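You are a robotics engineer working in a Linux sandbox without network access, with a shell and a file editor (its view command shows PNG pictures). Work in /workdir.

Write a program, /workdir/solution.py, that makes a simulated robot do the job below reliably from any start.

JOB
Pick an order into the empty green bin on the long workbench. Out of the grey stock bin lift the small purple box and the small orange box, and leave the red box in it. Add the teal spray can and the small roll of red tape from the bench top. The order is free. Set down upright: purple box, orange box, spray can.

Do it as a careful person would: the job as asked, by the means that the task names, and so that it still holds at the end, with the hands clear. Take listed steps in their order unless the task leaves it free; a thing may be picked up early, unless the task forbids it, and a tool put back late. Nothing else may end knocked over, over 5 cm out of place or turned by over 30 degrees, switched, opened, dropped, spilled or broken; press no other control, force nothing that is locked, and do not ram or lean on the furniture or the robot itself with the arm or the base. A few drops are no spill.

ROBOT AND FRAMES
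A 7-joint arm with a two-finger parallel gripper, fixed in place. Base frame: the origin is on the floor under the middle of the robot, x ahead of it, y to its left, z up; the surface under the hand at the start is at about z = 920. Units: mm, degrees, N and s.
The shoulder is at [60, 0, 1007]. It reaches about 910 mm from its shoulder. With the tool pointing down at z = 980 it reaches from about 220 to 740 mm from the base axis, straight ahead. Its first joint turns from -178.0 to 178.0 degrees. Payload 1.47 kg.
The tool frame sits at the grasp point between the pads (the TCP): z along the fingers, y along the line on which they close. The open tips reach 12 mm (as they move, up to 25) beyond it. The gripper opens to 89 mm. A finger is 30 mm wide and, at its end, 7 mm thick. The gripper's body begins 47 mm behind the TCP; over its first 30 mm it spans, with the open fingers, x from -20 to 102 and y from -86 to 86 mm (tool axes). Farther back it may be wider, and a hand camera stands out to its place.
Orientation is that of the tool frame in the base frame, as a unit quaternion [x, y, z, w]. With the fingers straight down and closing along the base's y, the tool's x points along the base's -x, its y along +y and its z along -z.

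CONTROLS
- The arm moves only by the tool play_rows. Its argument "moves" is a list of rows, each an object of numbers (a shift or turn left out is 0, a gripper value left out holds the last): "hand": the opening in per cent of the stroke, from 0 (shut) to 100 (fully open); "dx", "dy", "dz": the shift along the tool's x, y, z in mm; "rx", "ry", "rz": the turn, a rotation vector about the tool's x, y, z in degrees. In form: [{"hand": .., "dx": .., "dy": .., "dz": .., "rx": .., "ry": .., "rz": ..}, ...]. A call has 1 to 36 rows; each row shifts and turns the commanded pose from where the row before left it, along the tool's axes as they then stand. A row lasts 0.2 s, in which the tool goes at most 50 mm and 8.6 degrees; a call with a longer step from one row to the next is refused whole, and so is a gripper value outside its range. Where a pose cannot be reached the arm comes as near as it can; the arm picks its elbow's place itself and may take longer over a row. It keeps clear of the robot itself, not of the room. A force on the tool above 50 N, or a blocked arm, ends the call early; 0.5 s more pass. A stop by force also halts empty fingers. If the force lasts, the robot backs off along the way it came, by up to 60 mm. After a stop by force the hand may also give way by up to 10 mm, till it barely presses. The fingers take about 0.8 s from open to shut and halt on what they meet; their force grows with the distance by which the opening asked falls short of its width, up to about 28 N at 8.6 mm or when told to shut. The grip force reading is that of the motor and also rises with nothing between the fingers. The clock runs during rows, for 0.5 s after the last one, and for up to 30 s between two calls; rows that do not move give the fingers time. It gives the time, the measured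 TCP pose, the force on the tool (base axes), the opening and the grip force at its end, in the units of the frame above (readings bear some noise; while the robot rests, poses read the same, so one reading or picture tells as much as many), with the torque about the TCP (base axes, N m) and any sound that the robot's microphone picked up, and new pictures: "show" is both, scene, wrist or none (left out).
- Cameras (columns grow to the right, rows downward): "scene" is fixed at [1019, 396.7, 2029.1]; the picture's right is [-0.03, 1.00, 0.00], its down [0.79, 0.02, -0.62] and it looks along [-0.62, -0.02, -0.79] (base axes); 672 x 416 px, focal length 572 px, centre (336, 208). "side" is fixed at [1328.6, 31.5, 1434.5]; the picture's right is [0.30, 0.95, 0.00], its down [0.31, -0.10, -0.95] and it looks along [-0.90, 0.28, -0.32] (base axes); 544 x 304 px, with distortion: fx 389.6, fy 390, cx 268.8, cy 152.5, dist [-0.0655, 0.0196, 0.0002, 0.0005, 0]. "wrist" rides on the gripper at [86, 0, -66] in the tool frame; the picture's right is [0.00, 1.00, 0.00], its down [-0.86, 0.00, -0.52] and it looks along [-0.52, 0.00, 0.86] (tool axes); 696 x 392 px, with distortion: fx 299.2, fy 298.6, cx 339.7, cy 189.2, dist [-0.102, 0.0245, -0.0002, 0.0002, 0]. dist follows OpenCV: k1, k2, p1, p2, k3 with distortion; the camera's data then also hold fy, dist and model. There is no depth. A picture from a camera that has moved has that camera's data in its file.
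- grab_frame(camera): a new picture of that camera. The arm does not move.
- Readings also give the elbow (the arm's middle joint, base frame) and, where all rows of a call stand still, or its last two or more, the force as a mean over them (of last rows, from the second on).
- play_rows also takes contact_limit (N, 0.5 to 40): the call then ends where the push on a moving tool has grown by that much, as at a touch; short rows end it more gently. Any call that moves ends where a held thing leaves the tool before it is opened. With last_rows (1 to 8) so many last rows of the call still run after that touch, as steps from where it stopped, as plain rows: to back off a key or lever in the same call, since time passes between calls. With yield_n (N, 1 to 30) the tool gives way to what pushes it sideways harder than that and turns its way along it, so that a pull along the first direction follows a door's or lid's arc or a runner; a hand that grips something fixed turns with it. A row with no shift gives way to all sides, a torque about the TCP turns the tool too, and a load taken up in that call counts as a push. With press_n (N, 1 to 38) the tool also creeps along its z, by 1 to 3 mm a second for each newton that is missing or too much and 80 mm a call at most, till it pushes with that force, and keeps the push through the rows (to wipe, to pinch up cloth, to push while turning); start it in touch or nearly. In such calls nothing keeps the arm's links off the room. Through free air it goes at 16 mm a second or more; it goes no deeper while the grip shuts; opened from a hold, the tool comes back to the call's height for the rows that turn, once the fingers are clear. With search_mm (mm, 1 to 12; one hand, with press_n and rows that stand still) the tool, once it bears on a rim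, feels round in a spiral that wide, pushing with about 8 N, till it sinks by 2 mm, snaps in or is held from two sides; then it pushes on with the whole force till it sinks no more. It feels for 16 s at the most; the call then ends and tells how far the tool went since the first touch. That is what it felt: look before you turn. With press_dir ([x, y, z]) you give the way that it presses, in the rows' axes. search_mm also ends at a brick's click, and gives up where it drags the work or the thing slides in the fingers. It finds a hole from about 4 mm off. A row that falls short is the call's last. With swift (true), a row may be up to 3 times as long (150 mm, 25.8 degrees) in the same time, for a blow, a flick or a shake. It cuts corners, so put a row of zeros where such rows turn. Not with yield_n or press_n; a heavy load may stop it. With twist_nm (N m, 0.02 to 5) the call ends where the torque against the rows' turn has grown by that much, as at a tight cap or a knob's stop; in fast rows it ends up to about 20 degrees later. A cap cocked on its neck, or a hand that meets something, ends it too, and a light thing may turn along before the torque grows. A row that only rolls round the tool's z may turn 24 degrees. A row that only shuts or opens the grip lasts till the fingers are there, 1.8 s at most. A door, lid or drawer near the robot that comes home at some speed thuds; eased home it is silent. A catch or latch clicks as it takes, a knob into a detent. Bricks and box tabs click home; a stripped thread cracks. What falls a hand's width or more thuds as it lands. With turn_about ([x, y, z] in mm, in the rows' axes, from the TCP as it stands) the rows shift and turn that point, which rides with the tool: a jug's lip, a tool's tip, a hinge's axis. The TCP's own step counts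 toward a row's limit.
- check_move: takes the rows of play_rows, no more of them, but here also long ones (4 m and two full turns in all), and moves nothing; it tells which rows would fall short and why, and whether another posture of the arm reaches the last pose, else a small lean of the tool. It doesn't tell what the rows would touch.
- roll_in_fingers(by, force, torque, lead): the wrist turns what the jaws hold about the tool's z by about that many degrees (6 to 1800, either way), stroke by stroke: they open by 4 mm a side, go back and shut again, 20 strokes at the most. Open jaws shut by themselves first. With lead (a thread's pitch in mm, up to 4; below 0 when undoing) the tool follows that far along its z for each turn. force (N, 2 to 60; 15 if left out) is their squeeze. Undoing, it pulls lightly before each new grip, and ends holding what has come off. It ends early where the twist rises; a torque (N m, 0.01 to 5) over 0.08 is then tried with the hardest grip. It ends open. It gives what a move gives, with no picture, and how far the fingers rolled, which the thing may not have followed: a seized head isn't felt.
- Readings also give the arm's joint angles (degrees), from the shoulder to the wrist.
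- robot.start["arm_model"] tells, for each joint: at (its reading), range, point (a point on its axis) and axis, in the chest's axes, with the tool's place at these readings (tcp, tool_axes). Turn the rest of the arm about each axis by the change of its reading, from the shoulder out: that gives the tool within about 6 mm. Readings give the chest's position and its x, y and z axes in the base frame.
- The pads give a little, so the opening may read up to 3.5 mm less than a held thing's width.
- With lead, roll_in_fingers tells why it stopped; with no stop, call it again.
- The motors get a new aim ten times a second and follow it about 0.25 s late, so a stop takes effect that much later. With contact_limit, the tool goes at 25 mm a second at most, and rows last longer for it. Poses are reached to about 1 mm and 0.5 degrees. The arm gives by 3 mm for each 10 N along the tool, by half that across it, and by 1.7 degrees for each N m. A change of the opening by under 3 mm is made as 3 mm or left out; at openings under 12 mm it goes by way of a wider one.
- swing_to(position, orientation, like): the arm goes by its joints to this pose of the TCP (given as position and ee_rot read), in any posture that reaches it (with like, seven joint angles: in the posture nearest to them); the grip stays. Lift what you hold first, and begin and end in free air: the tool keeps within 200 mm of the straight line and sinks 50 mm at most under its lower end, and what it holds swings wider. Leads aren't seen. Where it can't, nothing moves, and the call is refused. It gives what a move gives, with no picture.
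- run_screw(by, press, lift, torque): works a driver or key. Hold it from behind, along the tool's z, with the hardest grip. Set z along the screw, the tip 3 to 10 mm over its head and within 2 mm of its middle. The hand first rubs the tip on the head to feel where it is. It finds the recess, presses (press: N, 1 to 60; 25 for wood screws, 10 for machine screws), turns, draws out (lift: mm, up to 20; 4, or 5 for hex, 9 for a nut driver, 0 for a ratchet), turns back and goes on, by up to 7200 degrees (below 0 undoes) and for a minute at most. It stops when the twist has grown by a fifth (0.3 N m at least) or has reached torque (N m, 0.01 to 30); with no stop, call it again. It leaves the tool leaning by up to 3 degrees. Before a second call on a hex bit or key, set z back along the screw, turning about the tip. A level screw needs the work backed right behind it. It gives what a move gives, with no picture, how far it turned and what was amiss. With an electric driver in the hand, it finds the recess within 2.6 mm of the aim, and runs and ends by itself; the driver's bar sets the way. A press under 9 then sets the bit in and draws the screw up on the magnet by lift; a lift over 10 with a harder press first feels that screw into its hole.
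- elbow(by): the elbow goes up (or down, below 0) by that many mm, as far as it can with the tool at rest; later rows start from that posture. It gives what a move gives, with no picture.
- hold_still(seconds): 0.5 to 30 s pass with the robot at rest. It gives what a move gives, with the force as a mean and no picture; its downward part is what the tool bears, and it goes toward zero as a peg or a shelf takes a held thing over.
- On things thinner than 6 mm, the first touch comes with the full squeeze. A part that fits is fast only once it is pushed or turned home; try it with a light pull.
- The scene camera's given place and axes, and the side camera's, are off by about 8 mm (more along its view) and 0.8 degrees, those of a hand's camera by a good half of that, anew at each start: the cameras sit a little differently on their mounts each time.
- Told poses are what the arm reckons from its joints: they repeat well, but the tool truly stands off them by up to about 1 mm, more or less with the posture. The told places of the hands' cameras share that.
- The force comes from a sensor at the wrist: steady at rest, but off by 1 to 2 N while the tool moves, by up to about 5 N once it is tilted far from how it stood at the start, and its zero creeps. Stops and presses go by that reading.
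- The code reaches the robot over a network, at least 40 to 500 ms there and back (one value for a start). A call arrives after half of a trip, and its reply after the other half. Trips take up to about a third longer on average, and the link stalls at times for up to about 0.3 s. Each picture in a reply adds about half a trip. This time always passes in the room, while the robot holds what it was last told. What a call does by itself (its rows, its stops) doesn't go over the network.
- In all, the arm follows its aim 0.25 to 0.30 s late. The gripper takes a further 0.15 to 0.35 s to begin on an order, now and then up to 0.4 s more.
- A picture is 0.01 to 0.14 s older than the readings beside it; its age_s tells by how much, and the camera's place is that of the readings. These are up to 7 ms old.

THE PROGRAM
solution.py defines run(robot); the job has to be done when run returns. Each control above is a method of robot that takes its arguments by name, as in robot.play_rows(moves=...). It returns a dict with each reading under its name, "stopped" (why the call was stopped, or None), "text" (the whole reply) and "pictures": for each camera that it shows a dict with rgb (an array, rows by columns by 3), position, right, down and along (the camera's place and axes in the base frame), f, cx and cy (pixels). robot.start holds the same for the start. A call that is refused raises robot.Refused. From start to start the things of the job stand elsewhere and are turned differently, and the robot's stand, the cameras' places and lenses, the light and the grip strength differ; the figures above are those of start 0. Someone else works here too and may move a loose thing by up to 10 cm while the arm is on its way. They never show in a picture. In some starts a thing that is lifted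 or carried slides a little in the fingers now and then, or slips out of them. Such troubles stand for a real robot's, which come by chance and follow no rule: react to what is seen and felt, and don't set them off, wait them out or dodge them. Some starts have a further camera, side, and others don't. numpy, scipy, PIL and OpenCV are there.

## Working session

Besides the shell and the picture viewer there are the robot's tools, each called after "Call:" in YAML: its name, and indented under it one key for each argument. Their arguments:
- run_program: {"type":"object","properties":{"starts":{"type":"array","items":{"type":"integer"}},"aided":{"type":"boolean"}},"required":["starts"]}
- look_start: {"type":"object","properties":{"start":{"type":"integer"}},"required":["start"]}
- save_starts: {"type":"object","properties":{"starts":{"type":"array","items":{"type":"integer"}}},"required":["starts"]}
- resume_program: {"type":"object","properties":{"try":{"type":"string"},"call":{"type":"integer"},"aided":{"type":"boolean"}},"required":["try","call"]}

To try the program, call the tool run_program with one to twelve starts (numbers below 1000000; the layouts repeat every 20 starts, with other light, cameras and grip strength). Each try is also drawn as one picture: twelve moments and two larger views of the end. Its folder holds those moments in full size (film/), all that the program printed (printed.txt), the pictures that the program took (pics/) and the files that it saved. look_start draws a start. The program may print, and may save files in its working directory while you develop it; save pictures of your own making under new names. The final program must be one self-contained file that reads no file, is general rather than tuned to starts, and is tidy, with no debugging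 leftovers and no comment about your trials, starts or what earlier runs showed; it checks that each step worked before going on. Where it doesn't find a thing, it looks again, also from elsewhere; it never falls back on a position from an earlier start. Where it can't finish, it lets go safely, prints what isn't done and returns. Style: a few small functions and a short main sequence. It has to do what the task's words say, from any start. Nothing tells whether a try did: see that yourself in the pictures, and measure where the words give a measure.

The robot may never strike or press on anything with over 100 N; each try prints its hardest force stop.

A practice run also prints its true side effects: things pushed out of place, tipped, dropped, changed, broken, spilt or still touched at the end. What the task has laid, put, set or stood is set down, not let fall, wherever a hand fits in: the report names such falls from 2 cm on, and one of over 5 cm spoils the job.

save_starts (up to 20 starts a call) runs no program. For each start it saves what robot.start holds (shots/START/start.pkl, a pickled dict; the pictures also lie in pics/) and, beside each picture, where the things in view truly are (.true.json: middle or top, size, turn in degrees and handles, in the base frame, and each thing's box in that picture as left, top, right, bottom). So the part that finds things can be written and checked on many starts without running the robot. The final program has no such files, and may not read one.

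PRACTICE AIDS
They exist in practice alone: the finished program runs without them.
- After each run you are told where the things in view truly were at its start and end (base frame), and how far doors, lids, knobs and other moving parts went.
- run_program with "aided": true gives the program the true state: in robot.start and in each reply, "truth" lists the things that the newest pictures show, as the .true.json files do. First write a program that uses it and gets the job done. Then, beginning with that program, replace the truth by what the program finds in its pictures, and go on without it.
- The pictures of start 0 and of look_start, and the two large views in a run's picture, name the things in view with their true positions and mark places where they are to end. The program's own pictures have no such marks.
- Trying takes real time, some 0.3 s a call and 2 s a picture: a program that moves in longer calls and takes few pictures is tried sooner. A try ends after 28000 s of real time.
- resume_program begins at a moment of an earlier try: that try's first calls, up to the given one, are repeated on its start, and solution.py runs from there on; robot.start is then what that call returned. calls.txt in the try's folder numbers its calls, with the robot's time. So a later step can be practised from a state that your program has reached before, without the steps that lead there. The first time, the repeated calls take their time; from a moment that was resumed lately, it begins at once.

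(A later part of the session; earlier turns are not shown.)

View /workdir/v/h.png

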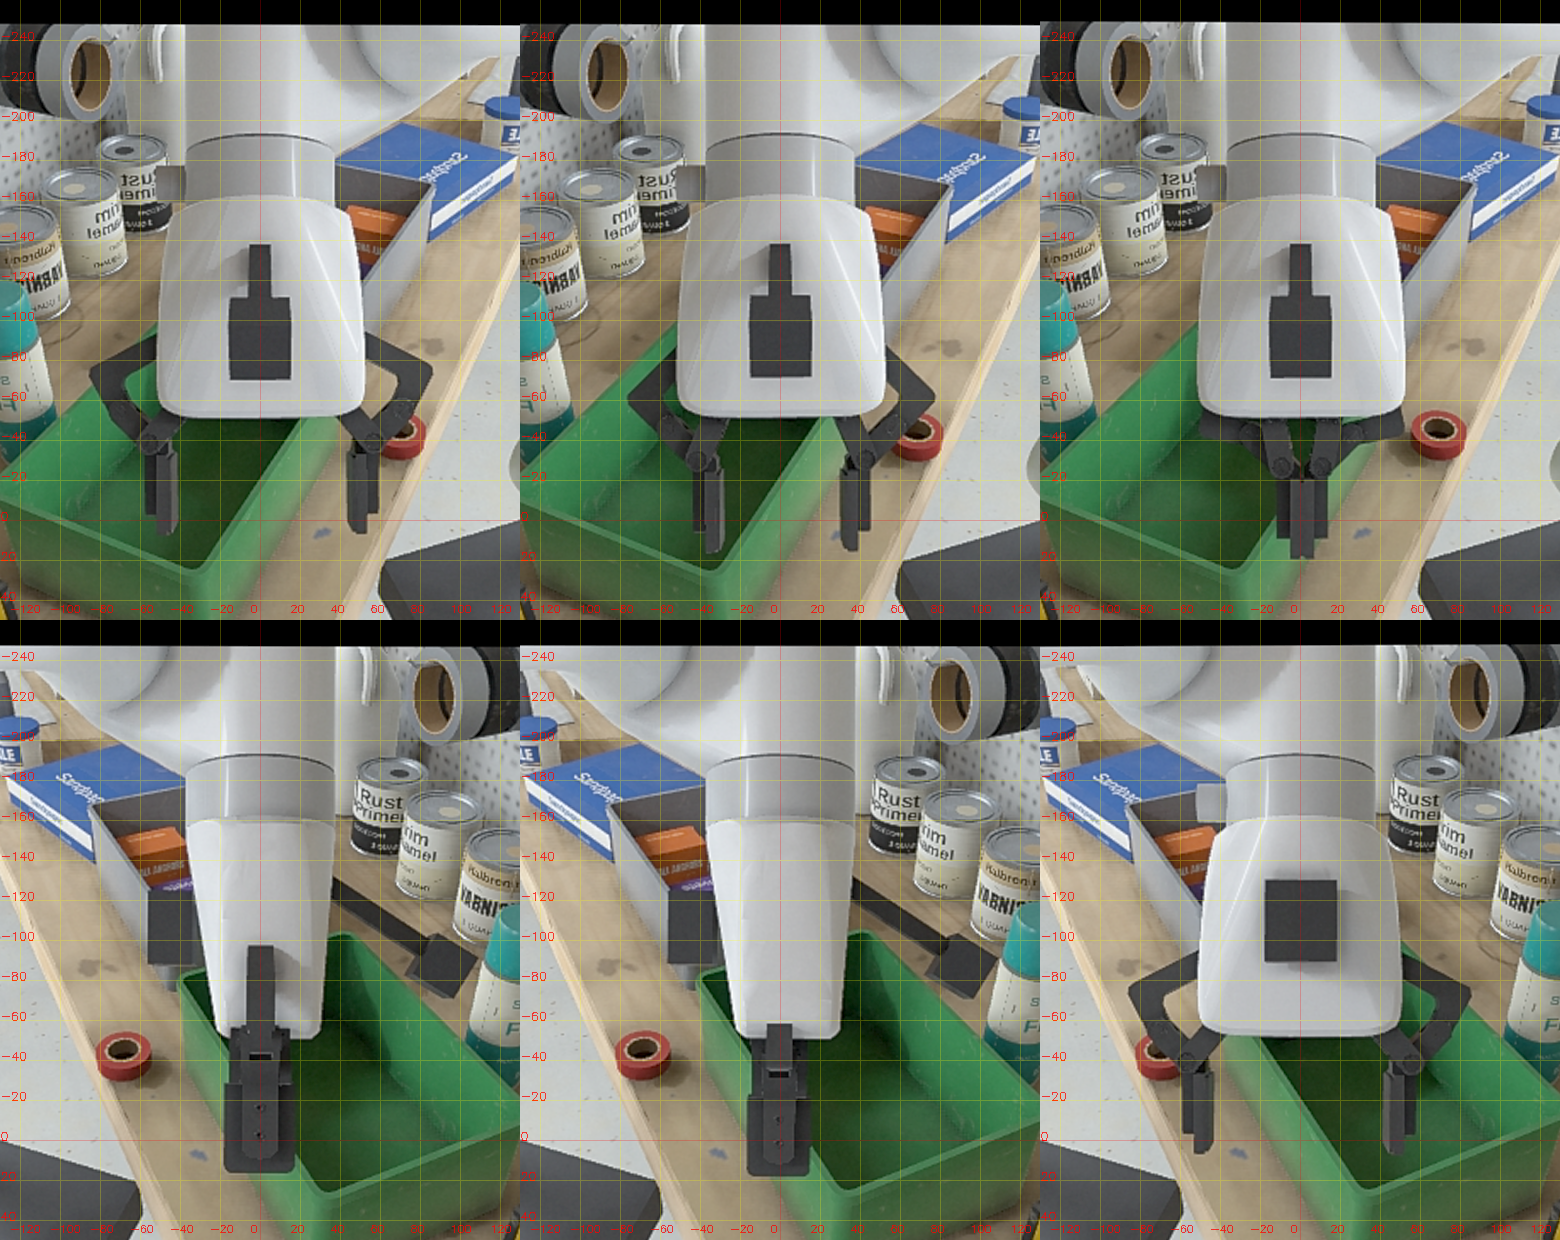

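```bash
cd /workdir; df -h . | tail -1
cat > solution.py <<'E'
import numpy as np, pickle, cv2
from scipy.spatial import cKDTree
from scipy.spatial.transform import Rotation

BENCH=920.; SHOULDER=np.array([60.,0,1007]); UP=np.array([0,0,1.])
def wrap(a): return (np.asarray(a)+180)%360-180
def bearing(p):
    p=np.asarray(p); return np.degrees(np.arctan2(p[...,1]-SHOULDER[1],p[...,0]-SHOULDER[0]))
def level(a):
    a=np.radians(a); return np.stack([np.cos(a),np.sin(a),0*a],-1)
def axes(pose):
    pose=np.asarray(pose,float); h=level(pose[...,3]); t=np.radians(pose[...,4:5])
    x=h*np.cos(t)+UP*np.sin(t); z=h*np.sin(t)-UP*np.cos(t)
    return np.stack([x,np.cross(z,x),z],-1)
def grid(*a): return np.stack(np.meshgrid(*a,indexing='ij'),-1).reshape(-1,len(a)).astype(float)
def tip(w): return np.interp(w,[0,30,61,76,89],[24.5,24.5,20.5,17,12])
def hand_balls(w):
    h=w/2;t=tip(w); ky,kz=np.interp(w,[0,30,61,89],[45,58,71,80]),np.interp(w,[0,30,61,89],[-42,-47,-57,-70])
    f=[grid([-11.5,-4,4,11.5],[h+3.5],t-np.arange(3.5,42,7),[3.5]),grid([-3,3],[h+8],t-np.arange(14,42,7),[5]),grid([-7,7],[h+10],[t-45],[8]),
       np.linspace([0,h+14,t-50,8],[0,ky,kz,8],5),np.linspace([0,ky,kz,8],[0,45,-85,8],4),
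       grid([-10,5,20],[20,41],[-58,-72],[12]),grid([-12,14],[10,32],[-90,-110,-130,-145],[21])]
    f=np.vstack(f)
    return np.vstack([f,f*[1,-1,1,1],grid([-48],[-8,8],[-86,-100,-116],[10]),grid([0],[0],[-165,-190,-215,-247],[42]),
       grid([86,97],[-5,5],[-71,-87],[11]),np.linspace([40,0,-118,8],[78,0,-94,8],4)])
def arm_balls(poses):
    p=poses[:,:3]; z=axes(poses)[...,2]; a=level(bearing(p))+.36*UP
    n=a-z*(a*z).sum(-1,keepdims=True); n/=np.linalg.norm(n,axis=-1,keepdims=True)
    w=p-247*z-76*n; d=np.linalg.norm(w-SHOULDER,axis=-1,keepdims=True); u=(w-SHOULDER)/d
    v=UP-u*u[:,2:]; v/=np.linalg.norm(v,axis=-1,keepdims=True)
    c=np.clip((298**2+d**2-351**2)/(2*298*d),-1,1); e=SHOULDER+298*(c*u+np.sqrt(1-c*c)*v)
    return np.stack([w+38*n]+[w+(e-w)*s for s in np.linspace(0,1,7)],1),d[:,0]
def clearance(poses,balls,tree):
    pts=poses[:,None,:3]+np.einsum('nij,kj->nki',axes(poses),balls[:,:3])
    d=np.minimum(tree.query(pts,distance_upper_bound=70)[0],70)-balls[:,3]
    arm,_=arm_balls(poses)
    return np.minimum(d.min(1),np.minimum(tree.query(arm,distance_upper_bound=90)[0],90).min(1)-52)
def surface(kind,c,yaw):
    if kind=='bin':
        g=grid(np.arange(-100,101,4),np.arange(-150,151,4),np.linspace(-60,60,21)); g=g[(abs(g[:,0])>=92)|(abs(g[:,1])>=142)]
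    elif kind=='box': g=grid(np.linspace(-45,45,19),np.linspace(-30,30,13),np.linspace(-42,42,15))
    else:
        r,h={'can':(33,100),'tape':(30,9.5),'paint':(52,61)}[kind]
        g=grid(np.arange(0,360,8),np.linspace(5,r,5),np.linspace(-h,h,int(h/3)+1)); g=level(g[:,0])*g[:,1:2]+UP*g[:,2:]
    return g@Rotation.from_euler('z',yaw,degrees=True).as_matrix().T+c
LOG=[];TRUE={}
NAMES={'rivets box':'purple','wall anchors box':'orange','roofing nails box':'red','starting fluid spray can':'can','electrical tape roll':'tape','green parts bin':'green'}
class Arm:
    def __init__(s,robot): s.robot=robot; s.take(robot.start,'start')
    def take(s,r,tag=None):
        if 'position' in r:
            s.r=r; s.p=np.array(r['position'],float); s.R=Rotation.from_quat(r['ee_rot']).as_matrix()
            y=s.R[:,1]; h=np.degrees(np.arctan2(y[0],-y[1])); s.pose=np.r_[s.p,h,np.degrees(np.arctan2(s.R[:,2]@level(h),-s.R[2,2]))]
        for t in r.get('truth',[]):
            n=NAMES.get(t['name'],t['name']); c=np.array(t.get('centre',t.get('top')))
            if n=='parts bin':
                g=[x for x in r['truth'] if x['name']=='green parts bin']
                if g and np.hypot(*(np.array(g[0]['top'])-c)[:2])<30: continue
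                if not g and np.hypot(*(TRUE['green'][0]-c)[:2])<120: continue
                n='grey'
            if n=='green': c=c+[0,0,57]
            if n in TRUE and n!=getattr(s,'held',None) and np.linalg.norm(TRUE[n][0]-c)>3: print('   !! moved',n,TRUE[n],'->',c,t['yaw'],t.get('tilt'),'t',s.r['t'],'tcp',s.p)
            if n==getattr(s,'held',None): print('      held',tag,(s.R.T@(c-s.p)).round(1),t['yaw'],t.get('tilt'),'w',s.r['gripper_width'],'F',s.r['force'],s.r['moment'],'z',s.p[2],'t',s.r['t'])
            TRUE[n]=(c,t['yaw'],t.get('tilt',0))
        if r.get('stopped'): print('   STOP',tag,r['stopped'],s.p,r['force'])
        ex=[l for l in r['text'].split('\n') if l.split(':')[0] not in ('t','position','ee_rot','force','mean force','moment','gripper_width','finger_force','joint angles','elbow',"joints allow a turn about the tool's z of",'chest position','chest axes','taken')]
        if ex: print('   TEXT',ex)
        for cam,pic in r.get('pictures',{}).items():
            d={k:v for k,v in pic.items() if k!='rgb'}; d['png']=cv2.imencode('.png',pic['rgb'])[1]
            LOG.append(dict(tag=tag,cam=cam,pic=d,true=dict(TRUE),p=s.p,R=s.R,w=s.r['gripper_width']))
    def path(s,goal,step,turn):
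        a=s.pose.copy(); b=np.array(goal,float); a[3]=wrap(a[3]-bearing(a)); b[3]=wrap(b[3]-bearing(b))
        ang=np.hypot(abs(b[3]-a[3])+abs(wrap(bearing(a)-bearing(b))),b[4]-a[4])
        n=int(np.ceil(max(1,np.linalg.norm((b-a)[:3])/step,ang/turn)))
        v=np.minimum(np.minimum(np.arange(1,n+3),np.arange(n+2,0,-1)),2.) if step>10 else np.ones(n)
        P=a+(b-a)*(np.cumsum(v)/v.sum())[:,None]; P[:,3]+=bearing(P)
        return P
    def rows(s,P):
        p,R=s.p,s.R; out=[]
        for q,Q in zip(P[:,:3],axes(P)):
            out.append(dict(zip(('dx','dy','dz','rx','ry','rz'),map(float,np.r_[R.T@(q-p),Rotation.from_matrix(R.T@Q).as_rotvec(degrees=True)])))); p,R=q,Q
        return out
    def go(s,goal,step=30,width=None,tag=None,show=None,**kw):
        rows=s.rows(s.path(goal,step,6))+[{'dx':0.}]
        if width is not None: rows[0]['hand']=float(min(100,width/.89))
        while rows:
            k=dict(kw)
            if show and len(rows)<=36: k['show']=show
            s.take(s.robot.play_rows(moves=rows[:36],**k),tag); rows=rows[36:]
            if s.r['stopped']: return False
        e=np.linalg.norm(s.p-goal[:3])
        if e>3: print('   short',tag,e,s.r['joint angles'])
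        return True
    def grip(s,w,tag=None,show=None):
        s.take(s.robot.play_rows(moves=[{'hand':float(min(100,w/.89))},{'dx':0.},{'dx':0.}],**({'show':show} if show else {})),tag)
def world(skip):
    pts=[]
    for n,(c,yaw,tilt) in TRUE.items():
        k='bin' if n in('green','grey') else 'box' if n in('purple','orange','red') else 'can' if n.endswith('spray can') or n=='can' else 'tape' if n=='tape' else 'paint' if 'quart' in n else None
        if k and n!=skip: pts.append(surface(k,c,yaw))
    return cKDTree(np.vstack(pts))
def back(poses,d):
    P=np.array(poses,float); P[...,:3]-=axes(P)[...,2]*d; return P
def best(P,w,tree,cost,ap=(0,25,60)):
    _,d=arm_balls(P); _,d2=arm_balls(back(P,70)); rel=abs(wrap(P[:,3]-bearing(P)))
    ok=(d<642)&(d2<642)&(d>220)&(rel<150); P,cost=P[ok],(cost+rel/60+np.maximum(d-620,0)/10)[ok]
    if not len(P): return None
    c=np.min([clearance(back(P,a),hand_balls(w),tree) for a in ap],0)
    i=np.argmin(cost+np.maximum(15-c,0)**2/15); print('   best',P[i].round(),'clear',c[i].round(1)); return P[i] if c[i]>0 else None
def view(c,dist,heading,lean=0):
    P=np.r_[0,0,0,heading,31+lean]; R=axes(P); P[:3]=c-R@(np.array([86,0,-66])+dist*np.array([-.52,0,.855])); return P
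def within(P):
    P=np.array(P,float)
    while arm_balls(P[None])[1][0]>635: P[:3]-=5*level(bearing(P))
    return P
def high(arm,goal,z,**kw):
    a=arm.pose.copy(); b=np.array(goal,float); a[2]=max(a[2],z); b[2]=max(b[2],z)
    ok=arm.go(within(a),tag='up',show=kw.get('show')) if a[2]-arm.pose[2]>5 else True
    return arm.go(within(b),**kw) and ok
def stereo(arm,P,tag):
    high(arm,P,1300,tag=tag+'0',show='wrist'); P=arm.pose.copy(); R=arm.R.copy()
    d=np.array([.855,0,.52])
    for i,o in enumerate(([0,35,0],d*-35,[0,-35,0],d*35)):
        arm.go(np.r_[P[:3]+R@o,P[3:]],tag=tag+str(i+1),show='wrist')
SLOTS={'tape':(20,-10),'purple':(35,88),'orange':(0,-88),'can':(-46,25)}
def job(arm):
    for n in ('green','purple'):
        c=TRUE[n][0]; high(arm,view(np.r_[c[:2],BENCH],480,bearing(c)),1300,tag='survey_'+n,show='both')
    c=TRUE['can'][0]; r=np.hypot(*(c-SHOULDER)[:2])
    stereo(arm,within(view(np.r_[c[:2],1020],400,bearing(c),15 if r<750 else 30)),'stereo')
    for n in ('tape','purple','orange','can'):
      for attempt in range(3):
        arm.held=None
        c=TRUE[n][0]
        if n!='can': high(arm,view(c,1340-c[2],bearing(c)),1230,tag='look_'+n,show='both',width=89)
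        for again in range(3):
            c,yaw,tilt=TRUE[n]
            if tilt>20: print('lying',n); G=None; break
            if n=='tape': g=grid([0],[0],[15],np.arange(0,360,10),[0,10,20,-10]); w=76; cost=abs(g[:,4])/5; g[:,2]+=abs(g[:,4])*.2
            elif n=='can': g=grid([0],[0],[70,78,86],np.arange(0,360,10),np.arange(0,75,5)); w=89; cost=abs(g[:,4])/10+(g[:,2]-70)/8
            else: g=grid([0],[0],42.5-np.array([5,10,15,20,25]),[yaw,yaw+180],np.arange(-20,31,5)); w=76; cost=abs(g[:,4])/10+g[:,2]/5
            g[:,:3]+=c; G=best(g,w,world(n),cost)
            if G is None: break
            pre=back(G,{'tape':130,'can':75}.get(n,75))
            high(arm,pre,1200,width=w,tag='over_'+n,show='wrist'); arm.go(pre,tag='pre_'+n,show='both')
            if np.linalg.norm(TRUE[n][0]-c)<4: break
        if G is None: print('NO GRASP',n); break
        arm.go(back(G,35),tag='near_'+n,show='wrist')
        if np.linalg.norm(TRUE[n][0]-c)>4: arm.go(pre); continue
        arm.go(G,step=5,contact_limit=10,tag='down'); arm.held=n; arm.grip(0,'grip_'+n,'wrist')
        print('   joints',arm.r['joint angles'],arm.r['finger_force'])
        if arm.r['gripper_width']<40: arm.held=None; arm.grip(w); arm.go(pre,show='both'); continue
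        dz=G[2]-c[2]+{'tape':9.5,'can':100}.get(n,42.5)
        ok=arm.go(within(G+[0,0,25,0,0]),step=8,tag='lift_'+n,show='wrist')
        ok=ok and arm.go(within(np.r_[G[:2],1145+dz,G[3:]]),tag='up_'+n,show='both')
        for again in range(3):
            if not ok: break
            b,byaw,_=TRUE['green']; u,v=SLOTS[n]; p=b+level(byaw)*u+level(byaw+90)*v
            g=grid([p[0]],[p[1]],[923+dz],[byaw,byaw+180] if n in('purple','orange') else np.arange(0,360,10),[G[4]])
            D=best(g,arm.r['gripper_width']+10,world(n),np.zeros(len(g)),ap=(0,))
            if D is None: print('NO PLACE'); return
            ok=arm.go(within(np.r_[D[:2],1145+dz,D[3:]]),tag='carry_'+n,show='both')
            ok=ok and arm.go(np.r_[D[:2],1060+dz,D[3:]],tag='above_'+n,show='wrist')
            if np.linalg.norm(TRUE['green'][0]-b)<4: break
        ok=ok and arm.go(D+[0,0,20,0,0],step=15,tag='low_'+n,show='wrist')
        if not ok:
            arm.take(arm.robot.play_rows(moves=[{'dx':0.}]*4,show='both'),'lost_'+n); arm.held=None; arm.grip(89); continue
        arm.go(D-[0,0,8,0,0],step=2,contact_limit=5,tag='touch_'+n,show='wrist'); print('   joints',arm.r['joint angles'],'dz',arm.p[2]-D[2])
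        arm.grip(arm.r['gripper_width']+12,'open_'+n); arm.held=None; TRUE[n]=(np.r_[D[:2],c[2]],TRUE[n][1],0)
        arm.go(np.r_[arm.p[:2],max(1130,arm.p[2]+70),arm.pose[3:]],step=20,tag='left_'+n,show='wrist'); print(n,'placed',TRUE[n])
        break
    c=TRUE['green'][0]; high(arm,view(np.r_[c[:2],BENCH],460,bearing(c)),1280,tag='end',show='both',width=89)
def run(robot):
    try: job(Arm(robot))
    finally: pickle.dump(LOG,open('log.pkl','wb'))
E
```

```text
/dev/vda        252G  1.5G   80G   2% /
```

Call:
run_program:
  starts: [0,1,3]
  aided: true

```text
start 0: the program ran to its end; ended at 84 s after 31 calls; force stops 0; side effects: rivets box is still touched; picture: runs/003_start0/film.png
truly, at the start (base frame, mm): rivets box middle [134.0, 601.0, 965.0], turned -135.0 degrees; green parts bin top [340.0, 282.0, 923.0], turned -124.0 degrees; wall anchors box middle [35.0, 700.0, 965.0], turned -135.0 degrees; starting fluid spray can middle [555.0, 486.0, 1020.0], turned 88.0 degrees; electrical tape roll middle [307.0, 575.0, 929.0], turned -69.0 degrees; parts bin middle [340.0, 282.0, 980.0], turned -124.0 degrees; parts bin middle [113.0, 679.0, 980.0], turned -135.0 degrees; roofing nails box middle [148.0, 714.0, 965.0], turned -135.0 degrees; duct tape roll middle [387.0, 812.0, 1211.0], turned -45.0 degrees
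truly, at the end (base frame, mm): rivets box middle [121.0, 502.0, 1188.0], turned -135.0 degrees; green parts bin top [340.0, 282.0, 923.0], turned -124.0 degrees; wall anchors box middle [27.0, 690.0, 965.0], turned -140.0 degrees; starting fluid spray can middle [555.0, 486.0, 1020.0], turned 88.0 degrees; electrical tape roll middle [321.0, 272.0, 932.0], turned -59.0 degrees; parts bin middle [102.0, 662.0, 980.0], turned -140.0 degrees; roofing nails box middle [141.0, 695.0, 965.0], turned -140.0 degrees; parts bin middle [340.0, 282.0, 980.0], turned -124.0 degrees; duct tape roll middle [387.0, 812.0, 1211.0], turned -45.0 degrees
29027714136722 [57.8, 48.0, 13.1, 23.9, -0.5, 112.7, 67.0]
      held grip_tape [ 3.3  0.3 15.2] -69.0 0 w 59.2 F [-0.1, 0.1, -0.2] [-0.03, 0.0, 0.0] z 945.5 t 39.5
   joints [54.6, 36.6, 13.6, 69.8, 0.9, 78.0, 65.7] 27.2
      held lift_tape [ 3.5  0.  15.3] -69.0 1 w 59.2 F [0.1, 0.1, -0.8] [-0.01, 0.02, 0.0] z 970.7 t 41.3
      held up_tape [ 3.7  0.5 15.5] -69.0 0 w 59.2 F [0.1, 0.2, -0.5] [-0.03, 0.01, 0.0] z 1171.9 t 44.2
   best [321. 271. 950.  10. -10.] clear 18.4
      held carry_tape [ 3.5  0.6 16.1] -59.0 0 w 59.2 F [0.0, 0.2, -0.5] [-0.03, 0.0, 0.0] z 1170.5 t 47.5
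      held above_tape [ 2.6  0.1 15.4] -59.0 0 w 59.2 F [0.1, 0.4, -0.7] [-0.06, 0.01, 0.01] z 1086.6 t 49.4
      held low_tape [ 3.4  0.8 15. ] -59.0 0 w 59.2 F [0.2, 0.1, -0.7] [-0.03, 0.04, 0.0] z 969.4 t 52.3
      held touch_tape [ 3.7 -0.  15.2] -59.0 0 w 59.2 F [0.3, 0.3, 0.3] [-0.05, 0.04, 0.0] z 948.6 t 55.7
   STOP touch_tape stopped in row 14: the force on the tool changed by as much as was asked; the commanded pose now lies on the row's line, as far along as the tool got [321.  271.8 948.6] [0.3, 0.3, 0.3]
   TEXT ["stopped in row 14: the force on the tool changed by as much as was asked; the commanded pose now lies on the row's line, as far along as the tool got"]
   joints [34.8, -10.1, 7.7, 129.6, 7.3, 69.0, 29.2] dz -0.8999999999999773
      held open_tape [ 3.5 -0.3 16.2] -59.0 0 w 70.8 F [0.3, 0.2, -0.3] [-0.02, 0.05, 0.0] z 948.6 t 57.4
   !! moved tape (array([320.52576621, 271.01117758, 929.        ]), -59.0, 0) -> [321. 272. 932.] -59.0 0 t 60.7 tcp [ 319.5  272.  1129.3]
tape placed (array([321., 272., 932.]), -59.0, 0)
   best [ 134.  601. 1002.   45.    0.] clear 5.6
      held grip_purple [ 0.1  0.5 37.4] -135.0 0 w 60.0 F [0.0, 0.2, -0.2] [-0.02, 0.01, 0.0] z 1002.4 t 78.9
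   joints [62.1, 29.3, 29.5, 75.1, -14.0, 79.0, 45.6] 28.0
      held lift_purple [-0.1  0.6 37.4] -135.0 0 w 60.0 F [-0.1, 0.2, -4.6] [-0.04, -0.01, 0.0] z 1027.4 t 80.7
      held up_purple [ 0.1  0.4 36.7] -135.0 1 w 60.0 F [0.0, 0.0, -4.4] [0.0, 0.0, 0.0] z 1224.7 t 83.6
   !! moved orange (array([ 35., 700., 965.]), -135.0, 0) -> [ 27. 690. 965.] -140.0 0 t 83.6 tcp [ 120.5  502.3 1224.7]
   !! moved grey (array([113., 679., 980.]), -135.0, 0) -> [102. 662. 980.] -140.0 0 t 83.6 tcp [ 120.5  502.3 1224.7]
   !! moved red (array([148., 714., 965.]), -135.0, 0) -> [141. 695. 965.] -140.0 0 t 83.6 tcp [ 120.5  502.3 1224.7]
   best [ 393.  204. 1003.   56.    0.] clear -5.5
NO PLACE

start 1: the program ran to its end; ended at 93 s after 31 calls; force stops 0; side effects: rivets box is still touched; picture: runs/003_start1/film.png
truly, at the start (base frame, mm): rivets box middle [170.0, 495.0, 965.0], turned -135.0 degrees; green parts bin top [429.0, 355.0, 923.0], turned -136.0 degrees; wall anchors box middle [71.0, 594.0, 965.0], turned -135.0 degrees; starting fluid spray can middle [590.0, 424.0, 1020.0], turned 26.0 degrees; electrical tape roll middle [49.0, 431.0, 929.0], turned -32.0 degrees; parts bin middle [429.0, 355.0, 980.0], turned -136.0 degrees; parts bin middle [148.0, 573.0, 980.0], turned -135.0 degrees; roofing nails box middle [184.0, 608.0, 965.0], turned -135.0 degrees; duct tape roll middle [423.0, 706.0, 1211.0], turned -45.0 degrees
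truly, at the end (base frame, mm): rivets box middle [170.0, 495.0, 1188.0], turned -135.0 degrees; green parts bin top [429.0, 355.0, 923.0], turned -136.0 degrees; wall anchors box middle [71.0, 594.0, 965.0], turned -135.0 degrees; starting fluid spray can middle [590.0, 424.0, 1020.0], turned 26.0 degrees; electrical tape roll middle [408.0, 348.0, 932.0], turned -145.0 degrees; parts bin middle [148.0, 573.0, 980.0], turned -135.0 degrees; roofing nails box middle [184.0, 608.0, 965.0], turned -135.0 degrees; duct tape roll middle [423.0, 706.0, 1211.0], turned -45.0 degrees; friction tape roll middle [455.0, 738.0, 1211.0], turned -45.0 degrees; parts bin middle [429.0, 355.0, 980.0], turned -136.0 degrees; emery cloth roll middle [488.0, 771.0, 1211.0], turned -45.0 degrees; floor tape roll middle [211.0, 918.0, 1321.0], turned -45.0 degrees
   best [ 49. 431. 944. 190.   0.] clear 16.6
      held grip_tape [-0.3 -0.4 14.5] -33.0 0 w 58.5 F [0.5, 0.2, 0.0] [0.0, 0.07, -0.01] z 944.5 t 44.3
   joints [77.3, -5.9, 13.8, 127.1, 1.7, 58.6, -100.1] 27.3
      held lift_tape [-0.8 -0.1 14.6] -33.0 0 w 58.5 F [0.4, 0.2, -0.4] [-0.03, 0.06, -0.01] z 968.6 t 46.2
      held up_tape [-0.2  0.1 15.3] -34.0 0 w 58.5 F [0.7, 0.2, -0.4] [-0.02, 0.11, -0.01] z 1169.3 t 49.2
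   best [408. 348. 948.  80.   0.] clear 18.5
      held carry_tape [-0.2 -0.2 20.1] -145.0 0 w 57.9 F [0.5, -0.1, -0.2] [0.02, 0.08, 0.0] z 1169.1 t 54.8
      held above_tape [-0.2 -0.4 19.8] -145.0 0 w 57.9 F [0.4, 0.1, -0.2] [-0.02, 0.06, 0.0] z 1084.8 t 57.1
      held low_tape [ 0.2 -0.2 20.3] -145.0 0 w 57.9 F [0.6, 0.0, -0.4] [0.01, 0.09, -0.01] z 967.3 t 60.3
      held touch_tape [ 0.2 -0.2 19.8] -145.0 0 w 57.9 F [0.6, -0.1, 0.2] [0.04, 0.08, 0.0] z 952.8 t 63.4
   STOP touch_tape stopped in row 11: the force on the tool changed by as much as was asked; the commanded pose now lies on the row's line, as far along as the tool got [408.1 347.8 952.8] [0.6, -0.1, 0.2]
   TEXT ["stopped in row 11: the force on the tool changed by as much as was asked; the commanded pose now lies on the row's line, as far along as the tool got"]
   joints [50.3, 5.0, -5.5, 113.4, 0.5, 61.6, -35.4] dz 5.2999999999999545
      held open_tape [ 0.1 -0.  20.8] -145.0 0 w 69.9 F [0.5, -0.2, 0.0] [0.02, 0.07, 0.0] z 952.8 t 65.3
   !! moved tape (array([407.66662029, 348.30023059, 929.        ]), -145.0, 0) -> [408. 348. 932.] -145.0 0 t 68.5 tcp [ 407.7  348.4 1129.9]
tape placed (array([408., 348., 932.]), -145.0, 0)
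   best [ 170.  495. 1002.   45.    0.] clear 5.2
      held grip_purple [-0.5 -0.1 37.5] -135.0 0 w 60.0 F [0.1, 0.3, 0.0] [-0.01, 0.04, 0.01] z 1002.5 t 88.1
   joints [56.9, 6.6, 21.8, 103.6, -2.6, 70.5, 34.4] 27.9
      held lift_purple [ 0.6 -0.4 36.6] -135.0 0 w 60.0 F [0.2, 0.1, -4.1] [-0.01, 0.03, -0.01] z 1026.6 t 90.1
      held up_purple [ 0.4 -0.9 36.9] -135.0 1 w 60.0 F [0.5, 0.0, -4.0] [0.01, 0.08, -0.01] z 1224.9 t 93.0
   best [ 465.  267. 1003.   44.    0.] clear -5.5
NO PLACE

start 3: the program ran to its end; ended at 79 s after 31 calls; force stops 0; side effects: rivets box is still touched; picture: runs/003_start3/film.png
truly, at the start (base frame, mm): rivets box middle [134.0, 601.0, 965.0], turned -135.0 degrees; green parts bin top [389.0, 361.0, 923.0], turned -135.0 degrees; wall anchors box middle [35.0, 700.0, 965.0], turned -135.0 degrees; starting fluid spray can middle [431.0, 533.0, 1020.0], turned -129.0 degrees; electrical tape roll middle [150.0, 424.0, 929.0], turned 56.0 degrees; parts bin middle [389.0, 361.0, 980.0], turned -135.0 degrees; parts bin middle [113.0, 679.0, 980.0], turned -135.0 degrees
truly, at the end (base frame, mm): rivets box middle [124.0, 501.0, 1188.0], turned -135.0 degrees; green parts bin top [389.0, 361.0, 923.0], turned -135.0 degrees; wall anchors box middle [28.0, 691.0, 965.0], turned -140.0 degrees; starting fluid spray can middle [431.0, 533.0, 1020.0], turned -129.0 degrees; electrical tape roll middle [368.0, 355.0, 932.0], turned 7.0 degrees; parts bin middle [104.0, 663.0, 980.0], turned -140.0 degrees; roofing nails box middle [142.0, 696.0, 965.0], turned -140.0 degrees; parts bin middle [389.0, 361.0, 980.0], turned -135.0 degrees; duct tape roll middle [387.0, 812.0, 1211.0],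 turned -45.0 degrees
   best [150. 424. 944. 130.   0.] clear 15.6
      held grip_tape [ 0.1 -0.4 15. ] 56.0 0 w 58.3 F [0.0, 0.0, 0.2] [0.01, 0.01, 0.0] z 944.0 t 36.5
   joints [67.6, -5.4, 10.1, 126.9, 1.3, 58.4, -52.7] 28.0
      held lift_tape [ 0.6 -0.6 14.7] 57.0 0 w 58.3 F [0.0, 0.0, -0.4] [0.02, 0.02, 0.01] z 968.7 t 38.1
      held up_tape [ 0.8  0.1 14.3] 56.0 0 w 58.3 F [-0.1, -0.2, -0.2] [0.03, -0.02, 0.02] z 1169.3 t 40.8
   best [368. 354. 948.  80.   0.] clear 18.1
      held carry_tape [ 0.8 -0.1 14.1] 7.0 0 w 58.3 F [0.2, 0.1, -0.3] [0.0, 0.03, 0.01] z 1169.1 t 43.9
      held above_tape [ 0.2 -0.4 14.8] 6.0 0 w 58.3 F [0.1, -0.1, -0.1] [0.03, 0.01, 0.02] z 1083.8 t 45.8
      held low_tape [ 0.1 -0.1 14.4] 6.0 0 w 58.3 F [0.0, 0.1, -0.2] [-0.01, 0.0, 0.0] z 968.4 t 48.6
      held touch_tape [ 0.3 -0.6 14. ] 7.0 0 w 58.3 F [0.0, -0.3, 0.5] [0.05, 0.01, 0.01] z 947.0 t 52.1
   STOP touch_tape stopped in row 14: the force on the tool changed by as much as was asked; the commanded pose now lies on the row's line, as far along as the tool got [368.5 354.6 947. ] [0.0, -0.3, 0.5]
   TEXT ["stopped in row 14: the force on the tool changed by as much as was asked; the commanded pose now lies on the row's line, as far along as the tool got"]
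   joints [51.9, 1.2, -2.9, 119.0, 0.1, 59.8, -31.5] dz -0.5
      held open_tape [ 0.3 -0.6 15. ] 7.0 0 w 70.0 F [0.2, -0.2, 0.0] [0.03, 0.04, 0.01] z 947.0 t 53.7
   !! moved tape (array([367.78679656, 353.92893219, 929.        ]), 7.0, 0) -> [368. 355. 932.] 7.0 0 t 56.9 tcp [ 368.2  354.9 1129.2]
tape placed (array([368., 355., 932.]), 7.0, 0)
   best [ 134.  601. 1002.   45.    0.] clear 5.6
      held grip_purple [ 0.7  0.7 37.3] -135.0 0 w 59.9 F [-0.1, -0.2, 0.1] [0.02, 0.0, 0.01] z 1002.3 t 74.2
   joints [72.3, 27.5, 14.9, 75.1, -7.1, 78.5, 41.9] 27.7
      held lift_purple [ 0.1  0.1 36.7] -135.0 0 w 59.9 F [0.2, -0.1, -4.2] [0.03, 0.03, 0.0] z 1027.7 t 75.8
      held up_purple [ 1.1  0.4 36.6] -135.0 0 w 59.9 F [0.2, 0.2, -4.1] [-0.03, 0.04, 0.0] z 1224.6 t 78.7
   !! moved orange (array([ 35., 700., 965.]), -135.0, 0) -> [ 28. 691. 965.] -140.0 0 t 78.7 tcp [ 123.1  500.4 1224.6]
   !! moved grey (array([113., 679., 980.]), -135.0, 0) -> [104. 663. 980.] -140.0 0 t 78.7 tcp [ 123.1  500.4 1224.6]
   !! moved red (array([148., 714., 965.]), -135.0, 0) -> [142. 696. 965.] -140.0 0 t 78.7 tcp [ 123.1  500.4 1224.6]
   best [ 426.  274. 1003.   45.    0.] clear -5.5
NO PLACE
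```

```bash
cd /workdir; head -20 runs/003_start0/printed.txt | cut -c1-220; cat > sheet.py <<'E'
import pickle,sys,cv2,numpy as np
def sheet(run,tags,cam='wrist',out='v/s.png',cols=2,sc=1):
    L=pickle.load(open(f'runs/{run}/log.pkl','rb')); ims=[]
    for e in L:
        if e['cam']==cam and any(str(e['tag']).startswith(t) for t in tags):
            im=cv2.imdecode(e['pic']['png'],1)[:,:,::-1].copy(); cv2.putText(im,str(e['tag']),(5,20),0,.6,(0,255,255),2); ims.append(cv2.resize(im,None,fx=sc,fy=sc,interpolation=cv2.INTER_AREA))
    while len(ims)%cols: ims.append(ims[0]*0)
    cv2.imwrite(out,np.vstack([np.hstack(ims[i:i+cols]) for i in range(0,len(ims),cols)]))
if __name__=='__main__': sheet(sys.argv[1],sys.argv[2].split(','),*(sys.argv[3:4]),cols=int(sys.argv[4]) if len(sys.argv)>4 else 2,sc=float(sys.argv[5]) if len(sys.argv)>5 else 1)
E
python3 sheet.py 003_start1 survey,stereo0,look_tape,near_tape,look_purple,pre_purple,above_tape
```

```text
   best [307. 575. 946.   0. -10.] clear 17.4
   TEXT ['out of reach, approached as far as the arm can: row 7 (row 7: the arm is stretched; short by 24.0 mm and 0.0 degrees)']
   short pre_tape 35.29027714136722 [57.8, 48.0, 13.1, 23.9, -0.5, 112.7, 67.0]
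      held grip_tape [ 3.3  0.3 15.2] -69.0 0 w 59.2 F [-0.1, 0.1, -0.2] [-0.03, 0.0, 0.0] z 945.5 t 39.5
   joints [54.6, 36.6, 13.6, 69.8, 0.9, 78.0, 65.7] 27.2
      held lift_tape [ 3.5  0.  15.3] -69.0 1 w 59.2 F [0.1, 0.1, -0.8] [-0.01, 0.02, 0.0] z 970.7 t 41.3
      held up_tape [ 3.7  0.5 15.5] -69.0 0 w 59.2 F [0.1, 0.2, -0.5] [-0.03, 0.01, 0.0] z 1171.9 t 44.2
   best [321. 271. 950.  10. -10.] clear 18.4
      held carry_tape [ 3.5  0.6 16.1] -59.0 0 w 59.2 F [0.0, 0.2, -0.5] [-0.03, 0.0, 0.0] z 1170.5 t 47.5
      held above_tape [ 2.6  0.1 15.4] -59.0 0 w 59.2 F [0.1, 0.4, -0.7] [-0.06, 0.01, 0.01] z 1086.6 t 49.4
      held low_tape [ 3.4  0.8 15. ] -59.0 0 w 59.2 F [0.2, 0.1, -0.7] [-0.03, 0.04, 0.0] z 969.4 t 52.3
      held touch_tape [ 3.7 -0.  15.2] -59.0 0 w 59.2 F [0.3, 0.3, 0.3] [-0.05, 0.04, 0.0] z 948.6 t 55.7
   STOP touch_tape stopped in row 14: the force on the tool changed by as much as was asked; the commanded pose now lies on the row's line, as far along as the tool got [321.  271.8 948.6] [0.3, 0.3, 0.3]
   TEXT ["stopped in row 14: the force on the tool changed by as much as was asked; the commanded pose now lies on the row's line, as far along as the tool got"]
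   joints [34.8, -10.1, 7.7, 129.6, 7.3, 69.0, 29.2] dz -0.8999999999999773
      held open_tape [ 3.5 -0.3 16.2] -59.0 0 w 70.8 F [0.3, 0.2, -0.3] [-0.02, 0.05, 0.0] z 948.6 t 57.4
   !! moved tape (array([320.52576621, 271.01117758, 929.        ]), -59.0, 0) -> [321. 272. 932.] -59.0 0 t 60.7 tcp [ 319.5  272.  1129.3]
tape placed (array([321., 272., 932.]), -59.0, 0)
   best [ 134.  601. 1002.   45.    0.] clear 5.6
      held grip_purple [ 0.1  0.5 37.4] -135.0 0 w 60.0 F [0.0, 0.2, -0.2] [-0.02, 0.01, 0.0] z 1002.4 t 78.9
```

View /workdir/v/s.png

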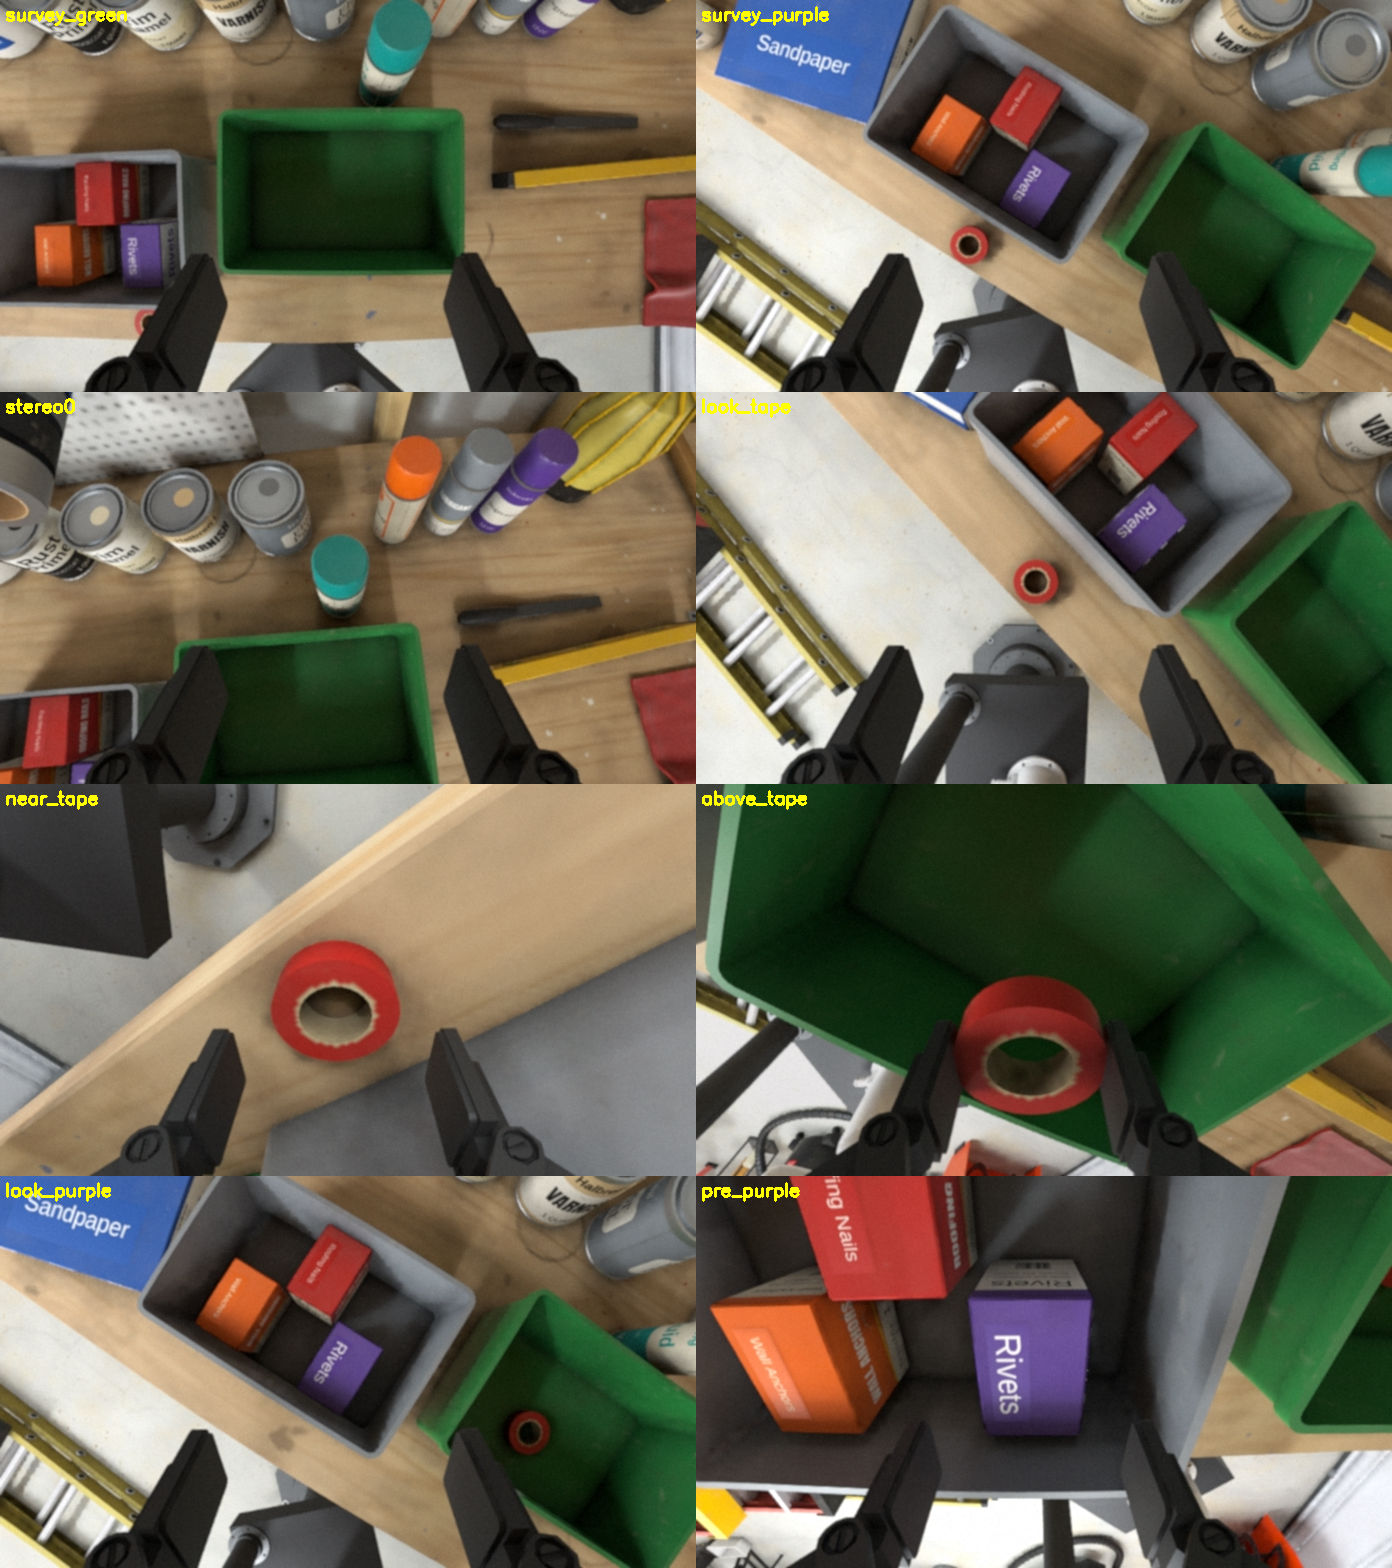

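```bash
cd /workdir; python3 - <<'E'
s=open('solution.py').read()
s=s.replace("""    d=np.minimum(tree.query(pts,distance_upper_bound=70)[0],70)-balls[:,3]
""","""    d=np.empty(pts.shape[:2])
    for r in np.unique(balls[:,3]):
        k=balls[:,3]==r; d[:,k]=np.minimum(tree.query(pts[:,k],distance_upper_bound=r+18)[0]-r,18)
""").replace("distance_upper_bound=90)[0],90)","distance_upper_bound=70)[0],70)")
s=s.replace("def best(P,w,tree,cost,ap=(0,25,60)):","def best(P,w,tree,cost,ap=(0,25,60),lift=0):")
s=s.replace("_,d2=arm_balls(back(P,70));","d2=np.maximum(arm_balls(back(P,70))[1],arm_balls(P+[0,0,lift,0,0])[1]);")
s=s.replace("""    c=np.min([clearance(back(P,a),hand_balls(w),tree) for a in ap],0)
    i=np.argmin(cost+np.maximum(15-c,0)**2/15); print('   best',P[i].round(),'clear',c[i].round(1)); return P[i] if c[i]>0 else None""",
"""    o=np.argsort(cost); bs=(1e9,None,None)
    for k in np.array_split(o,len(o)//20+1):
        if cost[k[0]]>bs[0]: break
        c=np.min([clearance(back(P[k],a),hand_balls(w),tree) for a in ap],0); tot=cost[k]+np.maximum(12-c,0)**2/15; i=np.argmin(tot)
        if tot[i]<bs[0]: bs=(tot[i],P[k[i]],c[i])
    print('   best',bs[1].round(),'clear',bs[2].round(1)); return bs[1] if bs[2]>0 else None""")
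s=s.replace("G=best(g,w,world(n),cost)","G=best(g,w,world(n),cost,lift=60 if n=='can' else 135)")
s=s.replace("np.arange(-20,31,5)); w=76","np.arange(-20,41,5)); w=74")
s=s.replace("        ok=ok and arm.go(within(np.r_[G[:2],1145+dz,G[3:]]),tag='up_'+n","        ok=ok and arm.go(within(G+[0,0,135,0,0]),tag='rim_'+n)\n        ok=ok and arm.go(within(np.r_[G[:2],1145+dz,G[3:]]),tag='up_'+n")
s=s.replace("SLOTS={'tape':(20,-10),'purple':(35,88),'orange':(0,-88),'can':(-46,25)}","SLOTS={'tape':(22,0),'purple':(32,75),'orange':(0,-75),'can':(-48,15)}")
s=s.replace("arm.r['gripper_width']+10,world","arm.r['gripper_width']+8,world").replace("arm.grip(arm.r['gripper_width']+12,","arm.grip(arm.r['gripper_width']+9,")
s=s.replace("TRUE[n]=(np.r_[D[:2],c[2]],TRUE[n][1],0)","pass")
s=s.replace("if ex: print('   TEXT',ex)","if ex and not r.get('stopped'): print('   TEXT',ex)")
s=s.replace("print('   STOP',tag,r['stopped'],s.p,r['force'])","print('   STOP',tag,r['text'].replace('\\n','|') if 'as much as was asked' not in r['stopped'] else 'touch',s.p,r['force'])")
s=s.replace("def run(robot):\n    try: job(Arm(robot))\n    finally: pickle.dump(LOG,open('log.pkl','wb'))","""def run(robot):
    import io,contextlib
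    buf=io.StringIO()
    try:
        with contextlib.redirect_stdout(buf): job(Arm(robot))
    finally: pickle.dump(LOG,open('log.pkl','wb')); open('out.txt','w').write(buf.getvalue())""")
open('solution.py','w').write(s)
E
```

```text
(no output)
```

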